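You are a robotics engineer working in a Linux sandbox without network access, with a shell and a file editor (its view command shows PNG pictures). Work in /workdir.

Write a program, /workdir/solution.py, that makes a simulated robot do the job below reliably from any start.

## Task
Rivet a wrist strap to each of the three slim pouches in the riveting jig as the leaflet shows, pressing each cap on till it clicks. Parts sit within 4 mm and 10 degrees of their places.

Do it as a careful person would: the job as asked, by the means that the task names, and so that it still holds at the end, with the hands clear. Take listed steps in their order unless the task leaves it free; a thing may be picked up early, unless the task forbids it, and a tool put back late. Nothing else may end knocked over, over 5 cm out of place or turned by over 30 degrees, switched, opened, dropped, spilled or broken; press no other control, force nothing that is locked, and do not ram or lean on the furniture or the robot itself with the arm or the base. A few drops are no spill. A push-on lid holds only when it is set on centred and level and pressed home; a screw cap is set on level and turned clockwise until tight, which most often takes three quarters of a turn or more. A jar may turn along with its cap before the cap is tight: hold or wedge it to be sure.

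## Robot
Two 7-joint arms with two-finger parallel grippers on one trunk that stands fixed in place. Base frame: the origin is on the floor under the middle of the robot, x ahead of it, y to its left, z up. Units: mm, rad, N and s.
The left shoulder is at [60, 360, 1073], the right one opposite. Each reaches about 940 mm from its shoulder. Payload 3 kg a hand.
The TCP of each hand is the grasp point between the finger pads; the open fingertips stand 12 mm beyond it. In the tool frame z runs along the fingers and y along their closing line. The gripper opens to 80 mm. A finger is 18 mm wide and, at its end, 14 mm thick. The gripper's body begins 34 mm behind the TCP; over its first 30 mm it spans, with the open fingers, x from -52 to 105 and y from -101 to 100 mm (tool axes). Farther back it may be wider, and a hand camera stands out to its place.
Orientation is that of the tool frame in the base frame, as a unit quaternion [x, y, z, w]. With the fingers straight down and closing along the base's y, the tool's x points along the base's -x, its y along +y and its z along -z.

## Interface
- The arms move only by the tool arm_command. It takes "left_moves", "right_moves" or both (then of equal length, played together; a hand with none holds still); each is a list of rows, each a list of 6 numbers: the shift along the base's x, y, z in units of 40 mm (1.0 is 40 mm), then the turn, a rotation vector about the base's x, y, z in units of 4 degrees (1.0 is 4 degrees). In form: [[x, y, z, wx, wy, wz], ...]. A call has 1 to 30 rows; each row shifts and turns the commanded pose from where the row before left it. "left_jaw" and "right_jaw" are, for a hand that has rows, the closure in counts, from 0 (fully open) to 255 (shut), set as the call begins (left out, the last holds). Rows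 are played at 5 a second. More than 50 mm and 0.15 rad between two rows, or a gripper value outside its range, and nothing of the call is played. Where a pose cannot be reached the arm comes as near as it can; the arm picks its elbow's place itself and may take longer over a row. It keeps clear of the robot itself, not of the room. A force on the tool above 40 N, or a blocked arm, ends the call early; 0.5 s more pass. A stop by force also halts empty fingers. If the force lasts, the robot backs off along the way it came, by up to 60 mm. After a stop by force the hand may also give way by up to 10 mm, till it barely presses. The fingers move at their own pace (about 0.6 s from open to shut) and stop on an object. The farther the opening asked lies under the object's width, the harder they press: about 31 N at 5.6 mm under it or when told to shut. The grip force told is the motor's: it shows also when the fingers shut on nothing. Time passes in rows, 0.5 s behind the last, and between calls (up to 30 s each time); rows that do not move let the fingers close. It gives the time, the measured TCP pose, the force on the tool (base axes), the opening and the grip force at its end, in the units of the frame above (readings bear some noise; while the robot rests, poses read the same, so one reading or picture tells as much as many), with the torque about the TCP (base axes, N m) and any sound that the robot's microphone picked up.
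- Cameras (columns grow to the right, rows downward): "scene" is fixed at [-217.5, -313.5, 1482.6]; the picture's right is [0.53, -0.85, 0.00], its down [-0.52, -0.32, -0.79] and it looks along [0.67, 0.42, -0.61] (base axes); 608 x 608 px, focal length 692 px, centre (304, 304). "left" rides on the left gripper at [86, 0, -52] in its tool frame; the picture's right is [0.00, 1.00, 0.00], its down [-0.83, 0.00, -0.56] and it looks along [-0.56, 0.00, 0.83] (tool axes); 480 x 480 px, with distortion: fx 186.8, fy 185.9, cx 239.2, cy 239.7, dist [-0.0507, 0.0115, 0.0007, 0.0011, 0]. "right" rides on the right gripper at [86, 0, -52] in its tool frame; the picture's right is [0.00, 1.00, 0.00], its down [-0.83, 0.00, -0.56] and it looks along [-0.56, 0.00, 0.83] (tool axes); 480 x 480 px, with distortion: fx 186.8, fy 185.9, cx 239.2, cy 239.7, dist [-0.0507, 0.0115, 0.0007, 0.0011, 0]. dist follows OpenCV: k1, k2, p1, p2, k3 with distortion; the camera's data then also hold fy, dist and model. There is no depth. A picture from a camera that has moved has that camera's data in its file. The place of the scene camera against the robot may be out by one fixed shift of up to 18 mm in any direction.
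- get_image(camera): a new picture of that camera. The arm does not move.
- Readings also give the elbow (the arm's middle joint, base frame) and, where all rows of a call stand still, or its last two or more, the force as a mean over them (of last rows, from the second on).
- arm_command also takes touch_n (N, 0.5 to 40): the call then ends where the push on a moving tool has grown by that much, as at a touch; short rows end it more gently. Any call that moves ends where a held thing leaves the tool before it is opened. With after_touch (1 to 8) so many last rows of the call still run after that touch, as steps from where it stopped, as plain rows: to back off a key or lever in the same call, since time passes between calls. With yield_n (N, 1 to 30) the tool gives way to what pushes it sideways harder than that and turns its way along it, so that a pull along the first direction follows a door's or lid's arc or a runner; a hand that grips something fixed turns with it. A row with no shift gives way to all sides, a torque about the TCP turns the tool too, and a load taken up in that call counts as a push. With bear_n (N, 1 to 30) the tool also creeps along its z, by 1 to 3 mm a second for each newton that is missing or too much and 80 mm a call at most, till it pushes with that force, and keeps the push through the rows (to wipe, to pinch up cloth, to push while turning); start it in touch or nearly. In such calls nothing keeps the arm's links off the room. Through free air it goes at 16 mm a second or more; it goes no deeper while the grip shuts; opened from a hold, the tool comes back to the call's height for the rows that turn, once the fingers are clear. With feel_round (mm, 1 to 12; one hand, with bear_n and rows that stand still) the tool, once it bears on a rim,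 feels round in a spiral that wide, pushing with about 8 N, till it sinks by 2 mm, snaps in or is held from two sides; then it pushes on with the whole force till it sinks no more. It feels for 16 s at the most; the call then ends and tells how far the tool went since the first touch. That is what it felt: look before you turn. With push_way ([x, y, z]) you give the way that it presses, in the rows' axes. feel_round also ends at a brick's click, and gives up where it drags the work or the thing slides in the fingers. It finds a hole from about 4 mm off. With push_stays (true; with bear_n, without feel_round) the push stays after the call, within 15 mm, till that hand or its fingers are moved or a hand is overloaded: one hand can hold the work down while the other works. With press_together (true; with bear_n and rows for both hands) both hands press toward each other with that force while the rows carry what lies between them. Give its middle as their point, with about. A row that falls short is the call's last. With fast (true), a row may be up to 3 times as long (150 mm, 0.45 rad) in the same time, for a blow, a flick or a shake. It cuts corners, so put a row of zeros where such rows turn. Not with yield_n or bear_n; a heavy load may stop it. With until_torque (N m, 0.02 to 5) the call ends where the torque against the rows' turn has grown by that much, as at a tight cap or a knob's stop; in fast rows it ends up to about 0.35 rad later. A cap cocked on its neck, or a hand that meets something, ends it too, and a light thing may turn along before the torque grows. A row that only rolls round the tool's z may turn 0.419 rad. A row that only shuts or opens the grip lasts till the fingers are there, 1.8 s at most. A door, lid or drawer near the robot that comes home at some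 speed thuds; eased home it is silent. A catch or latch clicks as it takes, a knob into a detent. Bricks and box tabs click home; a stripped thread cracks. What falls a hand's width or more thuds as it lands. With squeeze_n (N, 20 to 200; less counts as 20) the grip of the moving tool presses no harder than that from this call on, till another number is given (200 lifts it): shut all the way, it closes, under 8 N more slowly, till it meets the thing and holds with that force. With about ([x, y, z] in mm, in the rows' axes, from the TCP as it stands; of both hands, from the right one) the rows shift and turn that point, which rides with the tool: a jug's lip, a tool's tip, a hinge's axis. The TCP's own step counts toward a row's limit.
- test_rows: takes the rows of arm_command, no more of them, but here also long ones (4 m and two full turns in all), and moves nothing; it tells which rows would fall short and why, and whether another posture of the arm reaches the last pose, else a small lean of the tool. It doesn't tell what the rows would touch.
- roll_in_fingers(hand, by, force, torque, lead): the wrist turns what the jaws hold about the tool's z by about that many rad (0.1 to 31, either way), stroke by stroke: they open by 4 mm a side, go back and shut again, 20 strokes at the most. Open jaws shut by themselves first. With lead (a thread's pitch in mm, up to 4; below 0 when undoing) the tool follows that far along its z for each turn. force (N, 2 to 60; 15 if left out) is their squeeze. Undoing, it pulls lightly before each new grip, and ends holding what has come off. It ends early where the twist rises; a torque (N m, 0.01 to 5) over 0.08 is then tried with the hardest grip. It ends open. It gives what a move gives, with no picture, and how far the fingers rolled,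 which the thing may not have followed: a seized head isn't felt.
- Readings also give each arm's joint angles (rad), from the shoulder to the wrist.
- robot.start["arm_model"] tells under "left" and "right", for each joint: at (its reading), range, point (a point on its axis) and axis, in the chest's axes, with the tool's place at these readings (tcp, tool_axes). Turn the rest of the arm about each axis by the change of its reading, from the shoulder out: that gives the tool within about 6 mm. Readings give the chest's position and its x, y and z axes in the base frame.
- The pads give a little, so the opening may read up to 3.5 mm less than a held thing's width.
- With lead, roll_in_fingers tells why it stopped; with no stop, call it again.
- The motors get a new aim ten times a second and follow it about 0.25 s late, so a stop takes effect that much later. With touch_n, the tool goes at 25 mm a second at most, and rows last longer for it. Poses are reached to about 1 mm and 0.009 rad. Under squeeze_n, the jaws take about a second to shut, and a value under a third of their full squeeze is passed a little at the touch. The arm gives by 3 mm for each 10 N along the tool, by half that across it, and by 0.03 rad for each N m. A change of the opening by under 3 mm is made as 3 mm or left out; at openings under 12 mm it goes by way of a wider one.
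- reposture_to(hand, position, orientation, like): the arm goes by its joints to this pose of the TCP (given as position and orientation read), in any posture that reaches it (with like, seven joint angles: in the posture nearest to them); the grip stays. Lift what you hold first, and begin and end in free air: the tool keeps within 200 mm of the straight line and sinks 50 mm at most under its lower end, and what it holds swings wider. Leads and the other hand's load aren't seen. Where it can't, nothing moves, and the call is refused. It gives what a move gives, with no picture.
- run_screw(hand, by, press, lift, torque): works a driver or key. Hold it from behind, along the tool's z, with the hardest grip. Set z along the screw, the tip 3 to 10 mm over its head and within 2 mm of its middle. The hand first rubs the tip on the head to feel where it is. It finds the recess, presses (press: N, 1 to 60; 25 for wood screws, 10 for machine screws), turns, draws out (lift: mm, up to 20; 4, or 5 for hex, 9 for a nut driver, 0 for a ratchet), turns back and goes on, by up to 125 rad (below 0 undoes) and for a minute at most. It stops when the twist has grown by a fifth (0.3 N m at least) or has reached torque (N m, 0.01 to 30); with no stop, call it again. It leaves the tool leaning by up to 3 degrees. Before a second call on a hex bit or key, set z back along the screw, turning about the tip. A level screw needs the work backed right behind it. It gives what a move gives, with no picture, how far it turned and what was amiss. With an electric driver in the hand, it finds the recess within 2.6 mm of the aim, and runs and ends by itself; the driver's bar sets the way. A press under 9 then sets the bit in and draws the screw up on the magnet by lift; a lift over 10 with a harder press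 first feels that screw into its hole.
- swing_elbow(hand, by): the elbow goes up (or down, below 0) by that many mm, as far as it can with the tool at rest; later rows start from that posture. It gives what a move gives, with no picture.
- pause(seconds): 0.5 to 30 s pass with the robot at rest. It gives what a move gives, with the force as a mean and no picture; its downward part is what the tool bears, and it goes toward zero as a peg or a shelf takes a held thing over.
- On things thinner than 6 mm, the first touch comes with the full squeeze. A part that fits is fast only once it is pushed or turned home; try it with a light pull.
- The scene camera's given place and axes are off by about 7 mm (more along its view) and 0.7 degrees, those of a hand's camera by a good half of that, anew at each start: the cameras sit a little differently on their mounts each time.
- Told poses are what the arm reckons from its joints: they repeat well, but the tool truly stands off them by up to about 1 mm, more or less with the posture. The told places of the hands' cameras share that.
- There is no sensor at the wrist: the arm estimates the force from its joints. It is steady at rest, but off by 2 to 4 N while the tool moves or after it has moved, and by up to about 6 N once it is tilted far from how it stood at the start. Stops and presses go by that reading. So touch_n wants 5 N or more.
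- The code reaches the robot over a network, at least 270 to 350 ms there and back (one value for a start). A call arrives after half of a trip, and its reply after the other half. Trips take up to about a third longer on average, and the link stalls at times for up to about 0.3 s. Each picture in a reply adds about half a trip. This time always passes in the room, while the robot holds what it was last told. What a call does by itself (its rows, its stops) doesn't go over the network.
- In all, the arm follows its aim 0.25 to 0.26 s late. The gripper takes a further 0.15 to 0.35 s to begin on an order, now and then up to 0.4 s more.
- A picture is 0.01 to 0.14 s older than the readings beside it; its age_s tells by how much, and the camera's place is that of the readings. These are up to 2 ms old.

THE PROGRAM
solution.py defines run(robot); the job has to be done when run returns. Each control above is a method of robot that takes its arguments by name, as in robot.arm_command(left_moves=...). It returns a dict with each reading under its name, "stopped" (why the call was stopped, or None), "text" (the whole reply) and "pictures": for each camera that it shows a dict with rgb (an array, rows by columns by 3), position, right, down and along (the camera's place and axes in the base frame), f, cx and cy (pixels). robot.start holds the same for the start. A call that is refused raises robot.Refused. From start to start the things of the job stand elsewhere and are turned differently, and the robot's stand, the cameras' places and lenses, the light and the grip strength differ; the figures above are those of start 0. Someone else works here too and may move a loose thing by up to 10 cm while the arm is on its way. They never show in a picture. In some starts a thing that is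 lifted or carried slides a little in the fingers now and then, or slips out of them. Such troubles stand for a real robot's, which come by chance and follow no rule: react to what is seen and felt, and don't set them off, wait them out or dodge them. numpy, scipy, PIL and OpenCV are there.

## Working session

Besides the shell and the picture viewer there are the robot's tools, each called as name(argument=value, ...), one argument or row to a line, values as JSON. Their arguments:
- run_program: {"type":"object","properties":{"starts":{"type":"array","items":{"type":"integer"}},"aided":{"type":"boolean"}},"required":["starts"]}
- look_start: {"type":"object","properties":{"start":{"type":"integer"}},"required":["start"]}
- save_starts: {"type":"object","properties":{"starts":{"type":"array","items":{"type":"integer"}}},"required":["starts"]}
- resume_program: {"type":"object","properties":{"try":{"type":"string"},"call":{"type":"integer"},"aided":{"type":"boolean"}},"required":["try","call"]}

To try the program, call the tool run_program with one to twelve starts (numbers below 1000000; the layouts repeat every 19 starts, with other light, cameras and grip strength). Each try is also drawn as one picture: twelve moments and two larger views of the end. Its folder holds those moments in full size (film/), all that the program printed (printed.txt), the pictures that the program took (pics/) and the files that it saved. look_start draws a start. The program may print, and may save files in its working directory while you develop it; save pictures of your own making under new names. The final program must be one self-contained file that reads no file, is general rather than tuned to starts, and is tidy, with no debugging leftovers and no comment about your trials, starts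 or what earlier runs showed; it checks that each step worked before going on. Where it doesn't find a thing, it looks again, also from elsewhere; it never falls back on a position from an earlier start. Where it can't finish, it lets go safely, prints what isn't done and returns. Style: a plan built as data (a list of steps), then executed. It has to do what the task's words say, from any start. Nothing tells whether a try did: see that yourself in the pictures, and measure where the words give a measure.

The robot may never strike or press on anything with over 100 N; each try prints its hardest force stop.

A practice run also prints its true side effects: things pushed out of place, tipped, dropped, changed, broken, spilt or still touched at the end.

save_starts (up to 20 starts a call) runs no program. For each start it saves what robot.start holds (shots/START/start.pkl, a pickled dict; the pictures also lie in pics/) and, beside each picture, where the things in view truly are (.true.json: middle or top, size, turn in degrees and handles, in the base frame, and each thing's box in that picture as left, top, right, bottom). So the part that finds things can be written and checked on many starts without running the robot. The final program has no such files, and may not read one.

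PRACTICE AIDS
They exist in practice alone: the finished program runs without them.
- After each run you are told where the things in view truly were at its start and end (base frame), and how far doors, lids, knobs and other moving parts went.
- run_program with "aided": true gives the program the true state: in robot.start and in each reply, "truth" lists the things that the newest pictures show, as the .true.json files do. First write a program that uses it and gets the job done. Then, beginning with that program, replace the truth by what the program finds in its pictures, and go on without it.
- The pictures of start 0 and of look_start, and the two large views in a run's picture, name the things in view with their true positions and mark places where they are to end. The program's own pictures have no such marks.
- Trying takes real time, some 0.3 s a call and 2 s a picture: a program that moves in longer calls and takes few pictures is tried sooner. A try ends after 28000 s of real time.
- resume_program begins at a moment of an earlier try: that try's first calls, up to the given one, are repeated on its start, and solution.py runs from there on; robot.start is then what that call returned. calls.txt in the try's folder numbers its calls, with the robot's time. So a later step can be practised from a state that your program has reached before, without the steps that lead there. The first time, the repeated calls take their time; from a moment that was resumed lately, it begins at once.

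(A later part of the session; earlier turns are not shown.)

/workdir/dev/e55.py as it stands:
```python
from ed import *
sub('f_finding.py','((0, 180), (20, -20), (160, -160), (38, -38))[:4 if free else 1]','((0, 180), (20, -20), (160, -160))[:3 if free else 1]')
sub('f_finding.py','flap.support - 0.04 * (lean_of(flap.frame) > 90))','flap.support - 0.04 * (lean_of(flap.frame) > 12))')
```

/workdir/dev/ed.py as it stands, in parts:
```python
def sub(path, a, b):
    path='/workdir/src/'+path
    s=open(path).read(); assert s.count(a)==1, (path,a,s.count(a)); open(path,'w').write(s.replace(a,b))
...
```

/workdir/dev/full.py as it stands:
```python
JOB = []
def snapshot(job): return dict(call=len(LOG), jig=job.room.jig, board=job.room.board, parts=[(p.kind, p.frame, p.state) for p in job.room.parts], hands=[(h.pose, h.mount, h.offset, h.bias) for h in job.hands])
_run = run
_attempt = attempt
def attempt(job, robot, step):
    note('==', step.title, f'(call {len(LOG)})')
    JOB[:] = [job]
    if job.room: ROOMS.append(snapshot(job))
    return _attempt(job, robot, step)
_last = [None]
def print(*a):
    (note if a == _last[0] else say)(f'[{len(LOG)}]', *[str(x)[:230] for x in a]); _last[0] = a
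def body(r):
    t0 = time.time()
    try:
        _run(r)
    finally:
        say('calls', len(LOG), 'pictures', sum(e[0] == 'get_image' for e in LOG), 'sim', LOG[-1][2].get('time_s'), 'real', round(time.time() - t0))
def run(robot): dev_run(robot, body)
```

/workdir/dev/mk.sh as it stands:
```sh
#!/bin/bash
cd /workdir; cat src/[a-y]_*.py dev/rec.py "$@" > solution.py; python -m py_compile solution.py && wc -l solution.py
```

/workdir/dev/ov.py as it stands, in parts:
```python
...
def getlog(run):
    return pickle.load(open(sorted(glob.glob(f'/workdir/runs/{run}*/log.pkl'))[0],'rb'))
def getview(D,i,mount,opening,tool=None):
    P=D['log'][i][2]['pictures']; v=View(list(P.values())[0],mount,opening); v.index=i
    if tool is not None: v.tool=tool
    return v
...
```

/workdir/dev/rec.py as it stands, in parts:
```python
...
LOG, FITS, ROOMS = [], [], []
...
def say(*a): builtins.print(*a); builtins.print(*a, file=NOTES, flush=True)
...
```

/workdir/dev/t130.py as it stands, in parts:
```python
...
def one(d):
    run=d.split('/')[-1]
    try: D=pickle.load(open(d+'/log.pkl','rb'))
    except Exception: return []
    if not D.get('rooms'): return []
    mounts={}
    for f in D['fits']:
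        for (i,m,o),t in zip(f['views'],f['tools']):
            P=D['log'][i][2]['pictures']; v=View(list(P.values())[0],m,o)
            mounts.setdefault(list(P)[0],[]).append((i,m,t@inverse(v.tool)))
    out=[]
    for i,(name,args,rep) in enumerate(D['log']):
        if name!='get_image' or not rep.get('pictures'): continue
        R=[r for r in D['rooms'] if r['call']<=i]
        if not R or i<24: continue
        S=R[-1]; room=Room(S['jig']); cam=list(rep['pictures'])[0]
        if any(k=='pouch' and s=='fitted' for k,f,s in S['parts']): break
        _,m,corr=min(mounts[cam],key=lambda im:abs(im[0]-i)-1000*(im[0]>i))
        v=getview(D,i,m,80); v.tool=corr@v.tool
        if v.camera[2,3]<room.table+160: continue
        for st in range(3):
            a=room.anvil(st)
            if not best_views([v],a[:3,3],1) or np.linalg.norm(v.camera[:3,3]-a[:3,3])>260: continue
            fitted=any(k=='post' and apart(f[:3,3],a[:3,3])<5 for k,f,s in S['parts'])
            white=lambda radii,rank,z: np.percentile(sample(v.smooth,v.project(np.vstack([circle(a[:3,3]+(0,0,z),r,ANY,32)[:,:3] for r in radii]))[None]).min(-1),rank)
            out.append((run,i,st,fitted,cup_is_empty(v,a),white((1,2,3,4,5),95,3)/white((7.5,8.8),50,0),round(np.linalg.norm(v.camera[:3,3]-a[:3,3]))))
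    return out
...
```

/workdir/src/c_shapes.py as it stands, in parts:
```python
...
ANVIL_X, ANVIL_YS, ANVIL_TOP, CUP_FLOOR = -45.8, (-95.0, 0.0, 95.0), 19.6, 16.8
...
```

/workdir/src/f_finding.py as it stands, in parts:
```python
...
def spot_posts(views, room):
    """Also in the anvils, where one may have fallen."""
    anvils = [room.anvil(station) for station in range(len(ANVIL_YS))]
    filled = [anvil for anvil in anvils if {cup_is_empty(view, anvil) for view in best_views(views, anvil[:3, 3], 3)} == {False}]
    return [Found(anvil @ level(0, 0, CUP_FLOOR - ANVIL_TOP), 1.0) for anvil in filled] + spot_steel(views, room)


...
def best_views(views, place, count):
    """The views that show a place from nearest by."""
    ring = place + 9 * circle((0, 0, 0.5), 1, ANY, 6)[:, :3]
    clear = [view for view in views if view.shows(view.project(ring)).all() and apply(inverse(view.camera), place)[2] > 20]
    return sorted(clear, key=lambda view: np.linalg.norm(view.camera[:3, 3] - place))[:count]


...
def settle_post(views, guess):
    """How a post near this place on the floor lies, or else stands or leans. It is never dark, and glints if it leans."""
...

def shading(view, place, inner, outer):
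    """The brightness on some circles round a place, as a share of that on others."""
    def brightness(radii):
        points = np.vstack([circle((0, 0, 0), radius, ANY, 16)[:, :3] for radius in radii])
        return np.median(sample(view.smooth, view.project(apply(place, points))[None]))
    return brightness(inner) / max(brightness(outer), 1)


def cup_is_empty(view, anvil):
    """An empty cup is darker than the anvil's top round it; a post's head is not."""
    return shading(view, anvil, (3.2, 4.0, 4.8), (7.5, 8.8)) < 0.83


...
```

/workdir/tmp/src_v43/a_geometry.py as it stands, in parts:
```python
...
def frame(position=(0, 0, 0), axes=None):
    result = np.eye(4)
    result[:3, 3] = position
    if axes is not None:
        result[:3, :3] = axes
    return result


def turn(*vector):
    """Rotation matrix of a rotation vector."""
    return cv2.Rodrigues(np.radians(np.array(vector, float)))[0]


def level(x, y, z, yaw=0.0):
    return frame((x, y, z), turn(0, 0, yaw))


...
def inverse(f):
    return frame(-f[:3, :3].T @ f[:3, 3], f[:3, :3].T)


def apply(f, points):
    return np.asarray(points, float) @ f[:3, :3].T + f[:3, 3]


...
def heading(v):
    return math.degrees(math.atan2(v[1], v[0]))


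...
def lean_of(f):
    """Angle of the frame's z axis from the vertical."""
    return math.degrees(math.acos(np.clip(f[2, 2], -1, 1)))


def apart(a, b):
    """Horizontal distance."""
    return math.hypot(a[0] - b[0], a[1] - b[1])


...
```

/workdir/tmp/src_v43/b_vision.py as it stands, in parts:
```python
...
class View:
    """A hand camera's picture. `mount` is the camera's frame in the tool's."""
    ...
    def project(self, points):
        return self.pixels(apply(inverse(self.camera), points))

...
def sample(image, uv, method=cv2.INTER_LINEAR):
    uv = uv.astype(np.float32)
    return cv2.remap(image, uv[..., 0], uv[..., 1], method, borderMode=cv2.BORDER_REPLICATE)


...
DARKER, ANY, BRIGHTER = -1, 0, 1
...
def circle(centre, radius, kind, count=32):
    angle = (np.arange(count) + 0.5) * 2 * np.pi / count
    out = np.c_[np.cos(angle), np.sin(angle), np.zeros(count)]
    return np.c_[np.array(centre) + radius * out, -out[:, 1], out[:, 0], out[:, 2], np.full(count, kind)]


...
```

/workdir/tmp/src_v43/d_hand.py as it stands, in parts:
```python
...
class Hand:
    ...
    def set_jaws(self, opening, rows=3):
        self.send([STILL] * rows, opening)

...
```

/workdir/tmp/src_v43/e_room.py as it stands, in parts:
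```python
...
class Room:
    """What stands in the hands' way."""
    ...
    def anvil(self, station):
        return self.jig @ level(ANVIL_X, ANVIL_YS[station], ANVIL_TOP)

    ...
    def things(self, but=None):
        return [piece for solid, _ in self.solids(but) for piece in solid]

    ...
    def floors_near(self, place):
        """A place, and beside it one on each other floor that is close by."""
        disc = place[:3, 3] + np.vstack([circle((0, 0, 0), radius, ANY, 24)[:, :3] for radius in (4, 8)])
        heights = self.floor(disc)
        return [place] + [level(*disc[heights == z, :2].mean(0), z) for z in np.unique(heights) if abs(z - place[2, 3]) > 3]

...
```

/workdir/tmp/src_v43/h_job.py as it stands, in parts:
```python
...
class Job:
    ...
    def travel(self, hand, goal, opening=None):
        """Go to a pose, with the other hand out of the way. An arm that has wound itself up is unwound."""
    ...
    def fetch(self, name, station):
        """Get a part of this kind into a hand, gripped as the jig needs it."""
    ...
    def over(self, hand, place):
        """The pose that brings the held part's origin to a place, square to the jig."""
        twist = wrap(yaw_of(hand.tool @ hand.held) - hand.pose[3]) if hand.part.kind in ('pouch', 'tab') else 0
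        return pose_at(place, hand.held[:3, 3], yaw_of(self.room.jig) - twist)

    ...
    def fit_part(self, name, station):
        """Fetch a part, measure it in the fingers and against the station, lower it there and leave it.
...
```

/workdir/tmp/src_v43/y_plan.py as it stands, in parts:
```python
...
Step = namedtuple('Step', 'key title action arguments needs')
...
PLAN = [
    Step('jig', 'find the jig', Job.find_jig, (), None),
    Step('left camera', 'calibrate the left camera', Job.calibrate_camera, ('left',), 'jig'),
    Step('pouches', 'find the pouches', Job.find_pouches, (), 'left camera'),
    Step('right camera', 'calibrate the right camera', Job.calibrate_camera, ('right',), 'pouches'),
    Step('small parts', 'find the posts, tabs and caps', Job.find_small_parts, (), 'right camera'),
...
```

```bash
cd /workdir/dev && python - <<'EOF'
from ed import *
sub('f_finding.py','''    """Also in the anvils, where one may have fallen."""
    anvils = [room.anvil(station) for station in range(len(ANVIL_YS))]
    filled = [anvil for anvil in anvils if {cup_is_empty(view, anvil) for view in best_views(views, anvil[:3, 3], 3)} == {False}]
''','''    """Also in the anvils, where one that has fallen, upright or on its side, outshines the anvil's top."""
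    anvils = [room.anvil(station) for station in range(len(ANVIL_YS))]
    filled = [anvil for anvil in anvils if any(shading(view, anvil @ level(0, 0, 1.5), (1, 2, 3, 4, 5), (7.5, 8.8), 95) > 1.2
                                               for view in best_views(views, anvil[:3, 3], 3))]
''')
sub('f_finding.py','''def shading(view, place, inner, outer):
    """The brightness on some circles round a place, as a share of that on others."""
    def brightness(radii):
        points = np.vstack([circle((0, 0, 0), radius, ANY, 16)[:, :3] for radius in radii])
        return np.median(sample(view.smooth, view.project(apply(place, points))[None]))
    return brightness(inner) / max(brightness(outer), 1)
''','''def shading(view, place, inner, outer, rank=50):
    """A percentile of the brightness on some circles round a place, as a share of the usual one on others."""
    def brightness(radii, rank):
        points = np.vstack([circle((0, 0, 0), radius, ANY, 16)[:, :3] for radius in radii])
        return np.percentile(sample(view.smooth, view.project(apply(place, points))[None]), rank)
    return brightness(inner, rank) / max(brightness(outer, 50), 1)
''')
EOF
sed -i 's/white((1,2,3,4,5),95,3)\/white((7.5,8.8),50,0)/shading(v,a@level(0,0,1.5),(1,2,3,4,5),(7.5,8.8),95)/' t130.py; python t130.py | awk '{print}' | grep -v "white \[0\.[0-9]* *0\.[0-9]* *\(0\.\|1\.0\|1\. \)"; grep -n "shading" ../src/*.py
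cat > t131.py <<'EOF'
from ov import *
for run,calls,p in (('044_start4',(67,69,71,73),(412,62,762)),('044_start10',(81,83,85,87),(522,172,762)),('044_start14',(56,58,60,62),(426,117,762))):
    D=getlog(run); mounts={}
    for f in D['fits']:
        for (i,m,o),t in zip(f['views'],f['tools']):
            P=D['log'][i][2]['pictures']; v=View(list(P.values())[0],m,o)
            mounts.setdefault(list(P)[0],[]).append((i,m,t@inverse(v.tool)))
    vs=[]
    for i in calls:
        cam=list(D['log'][i][2]['pictures'])[0]
        _,m,corr=min(mounts[cam],key=lambda im:abs(im[0]-i)); v=getview(D,i,m,80); v.tool=corr@v.tool; vs.append(v)
    S=[r for r in D['rooms'] if r['call']<=calls[0]][-1]; room=Room(S['jig']); room.board=S['board']
    g=spot_posts(vs,room)[0].frame
    print(run,g[:3,3])
    for st in room.floors_near(g):
        f=settle_post(best_views(vs,g[:3,3],3),st); print('   ',st[:3,3],round(f.support,2),apply(f.frame,(0,0,7.5))-p,round(lean_of(f.frame)),round(heading(f.frame[:3,2])))
EOF
python t131.py
```

```text
('043_start156', 2, True, False) 1 empty 0 white [1.33 1.33 1.33]
('043_start157', 1, True, False) 1 empty 0 white [1.89 1.89 1.89]
('044_start0', 1, False, True) 4 empty 0 white [1.35 1.56 1.91]
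('044_start1', 1, False, True) 6 empty 2 white [0.85 1.36 1.53]
('044_start10', 1, False, True) 6 empty 5 white [1.35 1.42 1.92]
('044_start14', 1, False, True) 9 empty 8 white [0.97 1.31 1.67]
('044_start149', 1, False, True) 4 empty 0 white [1.42 1.54 1.75]
('044_start3', 1, False, True) 4 empty 0 white [1.38 1.47 1.64]
('044_start4', 1, False, True) 6 empty 4 white [1.54 1.76 2.25]
../src/f_finding.py:211:    filled = [anvil for anvil in anvils if any(shading(view, anvil @ level(0, 0, 1.5), (1, 2, 3, 4, 5), (7.5, 8.8), 95) > 1.2
../src/f_finding.py:264:def shading(view, place, inner, outer, rank=50):
../src/f_finding.py:274:    return shading(view, anvil, (3.2, 4.0, 4.8), (7.5, 8.8)) < 0.83
044_start4 [419.55  65.44 756.95]
    [419.55  65.44 756.95] 0.74 [ 0.62  0.74 -0.62] 109 -159
    [419.55  65.44 750.15] 0.52 [ 1.9  -1.85 -6.17] 109 -58
044_start10 [518.52 164.71 756.78]
    [518.52 164.71 756.78] 0.68 [-1.44 -2.07 -1.34] 109 75
    [518.52 164.71 749.98] 0.49 [-4.6  -4.31 -4.52] 0 142
044_start14 [419.6  115.74 756.77]
    [419.6  115.74 756.77] 0.55 [-1.74 -1.54 -1.53] 109 12
    [419.6  115.74 749.97] 0.54 [-5.83 -3.55 -4.53] 0 140
```

```bash
cd /workdir && cat > dev/drops.py <<'EOF'
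# development only: lets a post go over its anvil, then lets the program fit it
def truth_of(job, word, where):
    ts = job.left.robot.things(word)
    t = min(ts, key=lambda t: apart(t['centre'], where), default=None)
    return t and (t['centre'], t['tilt'])
def drop_post(job, n):
    hand = job.fetch('post', n)
    seat = np.r_[job.room.anvil(n)[:2, 3], job.room.table + CUP_FLOOR]
    job.travel(hand, job.over(hand, seat + (0, 0, 23) + turn(0, 0, seat[0] + seat[1] * 7) @ (1.5, 0, 0)))
    hand.set_jaws(12); hand.set_jaws(0)
    say('post let go', len(LOG), truth_of(job, 'post', seat), seat.round())
def fit_it(job, n):
    part = job.fit_part('post', n)
    say('fitted', len(LOG), truth_of(job, 'post', part.position))
    return part
PLAN[5:] = [s for n in (2, 1, 0) for s in (Step(('drop', n), 'drop a post', drop_post, (n,), 'small parts'), Step(('post', n), 'fit it', fit_it, (n,), ('drop', n)))]
TRIES = 3
LIMIT = 330
EOF
dev/mk.sh dev/full.py dev/drops.py
```

```text
2266 solution.py
```

run_program(
  starts=[4,10,14,2,7,12,16,18],
  aided=true,
)

```text
start 4: the program ran to its end; ended at 545 s after 291 calls; force stops 0; side effects: none; picture: runs/045_start4/film.png
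truly, at the start (base frame, mm): rivet post middle [381.0, -365.0, 747.0], turned 15.0 degrees; slim pouch middle [427.0, 288.0, 751.0], turned 172.0 degrees; short strap tab middle [375.0, -200.0, 763.0], turned -175.0 degrees; rivet post middle [443.0, -122.0, 747.0], turned -104.0 degrees; slim pouch middle [589.0, 402.0, 751.0], turned 171.0 degrees; short strap tab middle [379.0, -250.0, 763.0], turned -175.0 degrees; rivet post middle [543.0, -179.0, 744.0], turned 109.0 degrees; slim pouch middle [354.0, 504.0, 751.0], turned 176.0 degrees; short strap tab middle [384.0, -300.0, 763.0], turned -175.0 degrees; rivet cap middle [493.0, -189.0, 763.0], turned -85.0 degrees; rivet cap middle [497.0, -239.0, 763.0], turned -85.0 degrees; rivet cap middle [502.0, -289.0, 763.0], turned -85.0 degrees; strap leaflet middle [635.0, 65.0, 888.0], turned -90.0 degrees; riveting jig middle [465.0, 65.0, 754.0], turned -90.0 degrees; short wrist strap middle [295.0, -308.0, 751.0]; rivet board middle [435.0, -245.0, 751.0], turned -85.0 degrees
truly, at the end (base frame, mm): rivet post middle [420.0, 66.0, 764.0], turned 170.0 degrees; slim pouch middle [427.0, 288.0, 751.0], turned 172.0 degrees; short strap tab middle [375.0, -200.0, 763.0], turned -175.0 degrees; rivet post middle [420.0, 160.0, 764.0], turned -130.0 degrees; slim pouch middle [589.0, 402.0, 751.0], turned 171.0 degrees; short strap tab middle [379.0, -250.0, 763.0], turned -175.0 degrees; rivet post middle [420.0, -30.0, 764.0], turned 47.0 degrees; slim pouch middle [354.0, 504.0, 751.0], turned 176.0 degrees; short strap tab middle [384.0, -300.0, 763.0], turned -175.0 degrees; rivet cap middle [493.0, -189.0, 763.0], turned -85.0 degrees; rivet cap middle [497.0, -239.0, 763.0], turned -85.0 degrees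; rivet cap middle [502.0, -289.0, 763.0], turned -85.0 degrees; riveting jig middle [465.0, 65.0, 754.0], turned -90.0 degrees; rivet board middle [435.0, -245.0, 751.0], turned -85.0 degrees; strap leaflet middle [635.0, 65.0, 888.0], turned -90.0 degrees; short wrist strap middle [286.0, -208.0, 751.0]
post let go 64 ([429.0, 139.0, 754.0], 109) [419. 160. 757.]
fitted 109 ([420.0, 160.0, 764.0], 0)
post let go 118 ([448.0, 57.0, 754.0], 109) [420.  65. 757.]
fitted 171 ([420.0, 66.0, 764.0], 0)
post let go 216 ([421.0, -30.0, 765.0], 45) [420. -30. 757.]
[240] fit it: the fingers met something beside the post
[248] fit it: a post was no longer where it had been
fitted 292 ([420.0, -30.0, 764.0], 0)
[292] All three straps are riveted.
calls 292 pictures 94 sim None real 525

start 10: the program ran to its end; ended at 622 s after 330 calls; force stops 0; side effects: none; picture: runs/045_start10/film.png
truly, at the start (base frame, mm): rivet post middle [417.0, -228.0, 747.0], turned 27.0 degrees; slim pouch middle [489.0, 389.0, 751.0], turned -4.0 degrees; short strap tab middle [571.0, -119.0, 763.0], turned 168.0 degrees; rivet post middle [550.0, -16.0, 747.0], turned 148.0 degrees; slim pouch middle [477.0, 511.0, 751.0], turned -167.0 degrees; short strap tab middle [560.0, -168.0, 763.0], turned 168.0 degrees; rivet post middle [712.0, -163.0, 756.0], turned -92.0 degrees; slim pouch middle [679.0, 549.0, 751.0], turned 69.0 degrees; short strap tab middle [549.0, -217.0, 763.0], turned 168.0 degrees; rivet cap middle [686.0, -144.0, 763.0], turned -102.0 degrees; rivet cap middle [676.0, -193.0, 763.0], turned -102.0 degrees; rivet cap middle [665.0, -242.0, 763.0], turned -102.0 degrees; riveting jig middle [565.0, 165.0, 754.0], turned -90.0 degrees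; strap leaflet middle [734.0, 165.0, 888.0], turned -90.0 degrees; rivet board middle [615.0, -180.0, 751.0], turned -102.0 degrees; short wrist strap middle [462.0, -198.0, 751.0]
truly, at the end (base frame, mm): slim pouch middle [489.0, 389.0, 751.0], turned -4.0 degrees; short strap tab middle [571.0, -119.0, 763.0], turned 168.0 degrees; rivet post middle [520.0, 261.0, 764.0], turned -139.0 degrees; slim pouch middle [477.0, 511.0, 751.0], turned -167.0 degrees; short strap tab middle [560.0, -168.0, 763.0], turned 168.0 degrees; rivet post middle [537.0, 177.0, 754.0], turned 4.0 degrees; slim pouch middle [679.0, 549.0, 751.0], turned 69.0 degrees; short strap tab middle [549.0, -217.0, 763.0], turned 168.0 degrees; rivet cap middle [686.0, -144.0, 763.0], turned -102.0 degrees; rivet cap middle [676.0, -193.0, 763.0], turned -102.0 degrees; rivet cap middle [665.0, -242.0, 763.0], turned -102.0 degrees; riveting jig middle [565.0, 165.0, 754.0], turned -90.0 degrees; strap leaflet middle [734.0, 165.0, 888.0], turned -90.0 degrees
post let go 90 ([542.0, 266.0, 754.0], 109) [518. 260. 757.]
fitted 140 ([520.0, 261.0, 764.0], 0)
post let go 151 ([536.0, 177.0, 754.0], 109) [519. 165. 757.]
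fitted 204 ([520.0, 165.0, 764.0], 0)
[267] drop a post: no post can be got at
calls 331 pictures 131 sim None real 567
ABORT too many calls

start 14: the program ran to its end; ended at 631 s after 330 calls; force stops 0; side effects: none; picture: runs/045_start14/film.png
truly, at the start (base frame, mm): rivet post middle [646.0, -184.0, 747.0], turned -153.0 degrees; slim pouch middle [410.0, 338.0, 751.0], turned -170.0 degrees; short strap tab middle [389.0, -173.0, 763.0], turned 180.0 degrees; rivet post middle [478.0, -254.0, 756.0], turned 6.0 degrees; slim pouch middle [563.0, 436.0, 751.0], turned -4.0 degrees; short strap tab middle [389.0, -223.0, 763.0], turned 180.0 degrees; rivet post middle [611.0, -226.0, 747.0], turned 158.0 degrees; slim pouch middle [385.0, 611.0, 751.0], turned 18.0 degrees; short strap tab middle [389.0, -273.0, 763.0], turned 180.0 degrees; rivet cap middle [508.0, -174.0, 763.0], turned -90.0 degrees; rivet cap middle [507.0, -224.0, 763.0], turned -90.0 degrees; rivet cap middle [507.0, -274.0, 763.0], turned -90.0 degrees; strap leaflet middle [634.0, 115.0, 888.0], turned -90.0 degrees; riveting jig middle [465.0, 115.0, 754.0], turned -90.0 degrees; rivet board middle [445.0, -224.0, 751.0], turned -90.0 degrees; short wrist strap middle [300.0, -173.0, 751.0]
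truly, at the end (base frame, mm): rivet post middle [443.0, 30.0, 754.0], turned -40.0 degrees; slim pouch middle [410.0, 338.0, 751.0], turned -170.0 degrees; short strap tab middle [389.0, -173.0, 763.0], turned 180.0 degrees; rivet post middle [420.0, 210.0, 764.0], turned 49.0 degrees; slim pouch middle [563.0, 436.0, 751.0], turned -4.0 degrees; short strap tab middle [389.0, -223.0, 763.0], turned 180.0 degrees; rivet post middle [420.0, 115.0, 764.0], turned 19.0 degrees; slim pouch middle [385.0, 611.0, 751.0], turned 18.0 degrees; short strap tab middle [389.0, -273.0, 763.0], turned 180.0 degrees; rivet cap middle [508.0, -174.0, 763.0], turned -90.0 degrees; rivet cap middle [507.0, -224.0, 763.0], turned -90.0 degrees; rivet cap middle [507.0, -274.0, 763.0], turned -90.0 degrees; rivet board middle [445.0, -224.0, 751.0], turned -90.0 degrees; short wrist strap middle [299.0, -273.0, 751.0]; short wrist strap middle [300.0, -223.0, 751.0]; short wrist strap middle [300.0, -173.0, 751.0]
post let go 55 ([416.0, 190.0, 754.0], 109) [419. 211. 757.]
fitted 103 ([420.0, 210.0, 764.0], 0)
post let go 113 ([450.0, 104.0, 754.0], 109) [419. 116. 757.]
fitted 164 ([420.0, 115.0, 764.0], 0)
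post let go 190 ([443.0, 30.0, 754.0], 109) [420.  21. 757.]
calls 331 pictures 121 sim 630.8 real 579
ABORT too many calls

start 2: the program ran to its end; ended at 500 s after 268 calls; force stops 0; side effects: none; picture: runs/045_start2/film.png
truly, at the start (base frame, mm): rivet post middle [442.0, -161.0, 744.0], turned -148.0 degrees; slim pouch middle [590.0, 348.0, 751.0], turned -163.0 degrees; short strap tab middle [353.0, -239.0, 763.0], turned -165.0 degrees; rivet post middle [594.0, -279.0, 747.0], turned 172.0 degrees; slim pouch middle [369.0, 343.0, 751.0], turned -6.0 degrees; short strap tab middle [366.0, -287.0, 763.0], turned -165.0 degrees; rivet post middle [326.0, -212.0, 756.0], turned -74.0 degrees; slim pouch middle [431.0, 510.0, 751.0], turned 172.0 degrees; short strap tab middle [380.0, -336.0, 763.0], turned -165.0 degrees; rivet cap middle [467.0, -208.0, 763.0], turned -75.0 degrees; rivet cap middle [480.0, -256.0, 763.0], turned -75.0 degrees; rivet cap middle [494.0, -304.0, 763.0], turned -75.0 degrees; strap leaflet middle [635.0, 65.0, 888.0], turned -90.0 degrees; rivet board middle [421.0, -272.0, 751.0], turned -75.0 degrees; riveting jig middle [465.0, 65.0, 754.0], turned -90.0 degrees; short wrist strap middle [293.0, -359.0, 751.0]
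truly, at the end (base frame, mm): rivet post middle [420.0, -30.0, 764.0], turned 29.0 degrees; slim pouch middle [590.0, 348.0, 751.0], turned -163.0 degrees; short strap tab middle [353.0, -239.0, 763.0], turned -165.0 degrees; rivet post middle [420.0, 65.0, 764.0], turned 107.0 degrees; short strap tab middle [366.0, -287.0, 763.0], turned -165.0 degrees; rivet post middle [420.0, 160.0, 764.0], turned -161.0 degrees; short strap tab middle [380.0, -336.0, 763.0], turned -165.0 degrees; rivet cap middle [467.0, -208.0, 763.0], turned -75.0 degrees; rivet cap middle [480.0, -256.0, 763.0], turned -75.0 degrees; rivet cap middle [494.0, -304.0, 763.0], turned -75.0 degrees; riveting jig middle [465.0, 65.0, 754.0], turned -90.0 degrees; strap leaflet middle [635.0, 65.0, 888.0], turned -90.0 degrees; rivet board middle [421.0, -272.0, 751.0], turned -75.0 degrees; short wrist strap middle [280.0, -311.0, 751.0]; short wrist strap middle [293.0, -359.0, 751.0]
post let go 64 ([413.0, 187.0, 754.0], 109) [420. 159. 757.]
[86] fit it: the post slipped out of the fingers
fitted 132 ([420.0, 160.0, 764.0], 0)
post let go 142 ([445.0, 54.0, 754.0], 109) [420.  64. 757.]
fitted 193 ([420.0, 65.0, 764.0], 0)
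post let go 218 ([452.0, -20.0, 754.0], 109) [420. -31. 757.]
fitted 269 ([420.0, -30.0, 764.0], 0)
[269] All three straps are riveted.
calls 269 pictures 87 sim None real 479

start 7: the program ran to its end; ended at 552 s after 293 calls; force stops 0; side effects: none; picture: runs/045_start7/film.png
truly, at the start (base frame, mm): rivet post middle [592.0, -141.0, 747.0], turned 173.0 degrees; slim pouch middle [504.0, 277.0, 751.0], turned -175.0 degrees; short strap tab middle [491.0, -219.0, 763.0], turned 178.0 degrees; rivet post middle [533.0, -121.0, 747.0], turned 120.0 degrees; slim pouch middle [427.0, 499.0, 751.0], turned 111.0 degrees; short strap tab middle [489.0, -269.0, 763.0], turned 178.0 degrees; rivet post middle [572.0, -245.0, 756.0], turned -145.0 degrees; slim pouch middle [640.0, 518.0, 751.0], turned 151.0 degrees; short strap tab middle [487.0, -319.0, 763.0], turned 178.0 degrees; rivet cap middle [609.0, -223.0, 763.0], turned -92.0 degrees; rivet cap middle [607.0, -273.0, 763.0], turned -92.0 degrees; rivet cap middle [606.0, -323.0, 763.0], turned -92.0 degrees; strap leaflet middle [685.0, 65.0, 888.0], turned -90.0 degrees; riveting jig middle [515.0, 65.0, 754.0], turned -90.0 degrees; rivet board middle [545.0, -271.0, 751.0], turned -92.0 degrees; short wrist strap middle [398.0, -316.0, 751.0]
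truly, at the end (base frame, mm): rivet post middle [470.0, -30.0, 764.0], turned 85.0 degrees; slim pouch middle [504.0, 277.0, 751.0], turned -175.0 degrees; short strap tab middle [491.0, -219.0, 763.0], turned 178.0 degrees; rivet post middle [470.0, 66.0, 764.0], turned 109.0 degrees; slim pouch middle [427.0, 499.0, 751.0], turned 111.0 degrees; short strap tab middle [489.0, -269.0, 763.0], turned 178.0 degrees; rivet post middle [470.0, 160.0, 764.0], turned -139.0 degrees; slim pouch middle [640.0, 518.0, 751.0], turned 151.0 degrees; short strap tab middle [487.0, -319.0, 763.0], turned 178.0 degrees; rivet cap middle [609.0, -223.0, 763.0], turned -92.0 degrees; rivet cap middle [607.0, -273.0, 763.0], turned -92.0 degrees; rivet cap middle [606.0, -323.0, 763.0], turned -92.0 degrees; riveting jig middle [515.0, 65.0, 754.0], turned -90.0 degrees; short wrist strap middle [401.0, -216.0, 751.0]; strap leaflet middle [685.0, 65.0, 888.0], turned -90.0 degrees; short wrist strap middle [400.0, -266.0, 751.0]
post let go 54 ([531.0, 132.0, 754.0], 109) [470. 161. 757.]
fitted 134 ([470.0, 160.0, 764.0], 0)
post let go 159 ([476.0, 67.0, 762.0], 96) [470.  66. 757.]
fitted 204 ([470.0, 66.0, 764.0], 0)
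post let go 228 ([492.0, -22.0, 754.0], 109) [470. -29. 757.]
fitted 294 ([470.0, -30.0, 764.0], 0)
[294] All three straps are riveted.
calls 294 pictures 93 sim None real 512

start 12: the program ran to its end; ended at 615 s after 330 calls; force stops 0; side effects: none; picture: runs/045_start12/film.png
truly, at the start (base frame, mm): rivet post middle [557.0, -193.0, 747.0], turned 4.0 degrees; slim pouch middle [528.0, 446.0, 751.0], turned -176.0 degrees; short strap tab middle [404.0, -29.0, 763.0], turned -163.0 degrees; rivet post middle [410.0, -229.0, 747.0], turned 139.0 degrees; slim pouch middle [533.0, 548.0, 751.0], turned -164.0 degrees; short strap tab middle [419.0, -77.0, 763.0], turned -163.0 degrees; rivet post middle [460.0, 6.0, 756.0], turned 159.0 degrees; slim pouch middle [593.0, 691.0, 751.0], turned -139.0 degrees; short strap tab middle [434.0, -124.0, 763.0], turned -163.0 degrees; rivet cap middle [518.0, 6.0, 763.0], turned -73.0 degrees; rivet cap middle [532.0, -42.0, 763.0], turned -73.0 degrees; rivet cap middle [547.0, -90.0, 763.0], turned -73.0 degrees; strap leaflet middle [685.0, 215.0, 888.0], turned -90.0 degrees; riveting jig middle [515.0, 215.0, 754.0], turned -90.0 degrees; short wrist strap middle [348.0, -151.0, 751.0]; rivet board middle [473.0, -60.0, 751.0], turned -73.0 degrees
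truly, at the end (base frame, mm): slim pouch middle [528.0, 446.0, 751.0], turned -176.0 degrees; short strap tab middle [404.0, -29.0, 763.0], turned -163.0 degrees; slim pouch middle [533.0, 548.0, 751.0], turned -164.0 degrees; short strap tab middle [419.0, -77.0, 763.0], turned -163.0 degrees; slim pouch middle [593.0, 691.0, 751.0], turned -139.0 degrees; short strap tab middle [434.0, -124.0, 763.0], turned -163.0 degrees; rivet cap middle [518.0, 6.0, 763.0], turned -73.0 degrees; rivet cap middle [532.0, -42.0, 763.0], turned -73.0 degrees; rivet cap middle [547.0, -90.0, 763.0], turned -73.0 degrees; riveting jig middle [515.0, 215.0, 754.0], turned -90.0 degrees
post let go 61 ([470.0, 310.0, 764.0], 0) [469. 310. 757.]
fitted 82 ([470.0, 310.0, 764.0], 0)
post let go 91 ([477.0, 217.0, 762.0], 95) [469. 215. 757.]
fitted 138 ([470.0, 215.0, 764.0], 0)
post let go 147 ([484.0, 144.0, 754.0], 109) [469. 120. 757.]
[325] fit it: no post can be got at
calls 331 pictures 127 sim None real 565
ABORT too many calls

start 16: the program ran to its end; ended at 637 s after 330 calls; force stops 1, the hardest at 40 N; side effects: none; picture: runs/045_start16/film.png
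truly, at the start (base frame, mm): rivet post middle [554.0, -28.0, 747.0], turned 43.0 degrees; slim pouch middle [402.0, 446.0, 751.0], turned -180.0 degrees; short strap tab middle [345.0, -10.0, 763.0], turned -173.0 degrees; rivet post middle [626.0, -167.0, 747.0], turned 106.0 degrees; slim pouch middle [491.0, 532.0, 751.0], turned 168.0 degrees; short strap tab middle [351.0, -60.0, 763.0], turned -173.0 degrees; rivet post middle [555.0, -170.0, 747.0], turned 74.0 degrees; slim pouch middle [532.0, 678.0, 751.0], turned 19.0 degrees; short strap tab middle [357.0, -110.0, 763.0], turned -173.0 degrees; rivet cap middle [463.0, 4.0, 763.0], turned -83.0 degrees; rivet cap middle [469.0, -45.0, 763.0], turned -83.0 degrees; rivet cap middle [475.0, -95.0, 763.0], turned -83.0 degrees; strap leaflet middle [635.0, 215.0, 888.0], turned -90.0 degrees; riveting jig middle [465.0, 215.0, 754.0], turned -90.0 degrees; rivet board middle [407.0, -53.0, 751.0], turned -83.0 degrees; short wrist strap middle [269.0, -120.0, 750.0]
truly, at the end (base frame, mm): rivet post middle [490.0, 421.0, 744.0], turned -56.0 degrees; slim pouch middle [402.0, 446.0, 751.0], turned 180.0 degrees; short strap tab middle [345.0, -10.0, 763.0], turned -173.0 degrees; rivet post middle [438.0, 189.0, 754.0], turned 172.0 degrees; slim pouch middle [491.0, 532.0, 751.0], turned 168.0 degrees; short strap tab middle [351.0, -60.0, 763.0], turned -173.0 degrees; rivet post middle [420.0, 310.0, 764.0], turned 75.0 degrees; slim pouch middle [477.0, 738.0, 751.0], turned 21.0 degrees; short strap tab middle [357.0, -110.0, 763.0], turned -173.0 degrees; rivet cap middle [463.0, 4.0, 763.0], turned -83.0 degrees; rivet cap middle [469.0, -45.0, 763.0], turned -83.0 degrees; rivet cap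 middle [475.0, -95.0, 763.0], turned -83.0 degrees; riveting jig middle [465.0, 215.0, 754.0], turned -90.0 degrees; strap leaflet middle [635.0, 215.0, 888.0], turned -90.0 degrees
post let go 59 ([420.0, 301.0, 762.0], 96) [419. 310. 757.]
[87] fit it: the fingers did not get the post
[95] fit it: the right arm did not arrive (stopped in row 1 (right hand): the held thing left the tool; the commanded pose is now the measured one)
fitted 137 ([420.0, 310.0, 764.0], 0)
post let go 163 ([438.0, 189.0, 754.0], 109) [419. 215. 757.]
calls 331 pictures 130 sim None real 578
ABORT too many calls

start 18: the program ran to its end; ended at 617 s after 330 calls; force stops 0; side effects: none; picture: runs/045_start18/film.png
truly, at the start (base frame, mm): rivet post middle [732.0, -26.0, 747.0], turned -34.0 degrees; slim pouch middle [495.0, 490.0, 751.0], turned 174.0 degrees; short strap tab middle [480.0, -5.0, 763.0], turned 175.0 degrees; rivet post middle [623.0, -91.0, 756.0], turned 2.0 degrees; slim pouch middle [462.0, 601.0, 751.0], turned 171.0 degrees; short strap tab middle [476.0, -55.0, 763.0], turned 175.0 degrees; rivet post middle [601.0, 81.0, 747.0], turned -34.0 degrees; slim pouch middle [590.0, 768.0, 751.0], turned 69.0 degrees; short strap tab middle [472.0, -105.0, 763.0], turned 175.0 degrees; rivet cap middle [598.0, -15.0, 763.0], turned -95.0 degrees; rivet cap middle [594.0, -65.0, 763.0], turned -95.0 degrees; rivet cap middle [590.0, -114.0, 763.0], turned -95.0 degrees; strap leaflet middle [735.0, 265.0, 888.0], turned -90.0 degrees; riveting jig middle [565.0, 265.0, 754.0], turned -90.0 degrees; rivet board middle [533.0, -59.0, 751.0], turned -95.0 degrees; short wrist strap middle [383.0, -97.0, 751.0]
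truly, at the end (base frame, mm): rivet post middle [520.0, 265.0, 764.0], turned -70.0 degrees; slim pouch middle [495.0, 490.0, 751.0], turned 174.0 degrees; short strap tab middle [480.0, -5.0, 763.0], turned 175.0 degrees; rivet post middle [526.0, 286.0, 754.0], turned 4.0 degrees; slim pouch middle [462.0, 601.0, 751.0], turned 171.0 degrees; short strap tab middle [476.0, -55.0, 763.0], turned 175.0 degrees; rivet post middle [520.0, 360.0, 764.0], turned 132.0 degrees; slim pouch middle [590.0, 768.0, 751.0], turned 69.0 degrees; short strap tab middle [472.0, -105.0, 763.0], turned 175.0 degrees; rivet cap middle [598.0, -15.0, 763.0], turned -95.0 degrees; rivet cap middle [594.0, -65.0, 763.0], turned -95.0 degrees; rivet cap middle [590.0, -114.0, 763.0], turned -95.0 degrees; strap leaflet middle [735.0, 265.0, 888.0], turned -90.0 degrees; riveting jig middle [565.0, 265.0, 754.0], turned -90.0 degrees; rivet board middle [533.0, -59.0, 751.0], turned -95.0 degrees; short wrist strap middle [391.0, 2.0, 751.0]
[60] drop a post: a post was no longer where it had been
post let go 76 ([541.0, 346.0, 754.0], 109) [519. 359. 757.]
fitted 135 ([520.0, 360.0, 764.0], 0)
post let go 143 ([523.0, 284.0, 754.0], 109) [519. 264. 757.]
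fitted 200 ([520.0, 265.0, 764.0], 0)
[255] drop a post: no post can be got at
calls 331 pictures 128 sim 617.1 real 574
ABORT too many calls
```

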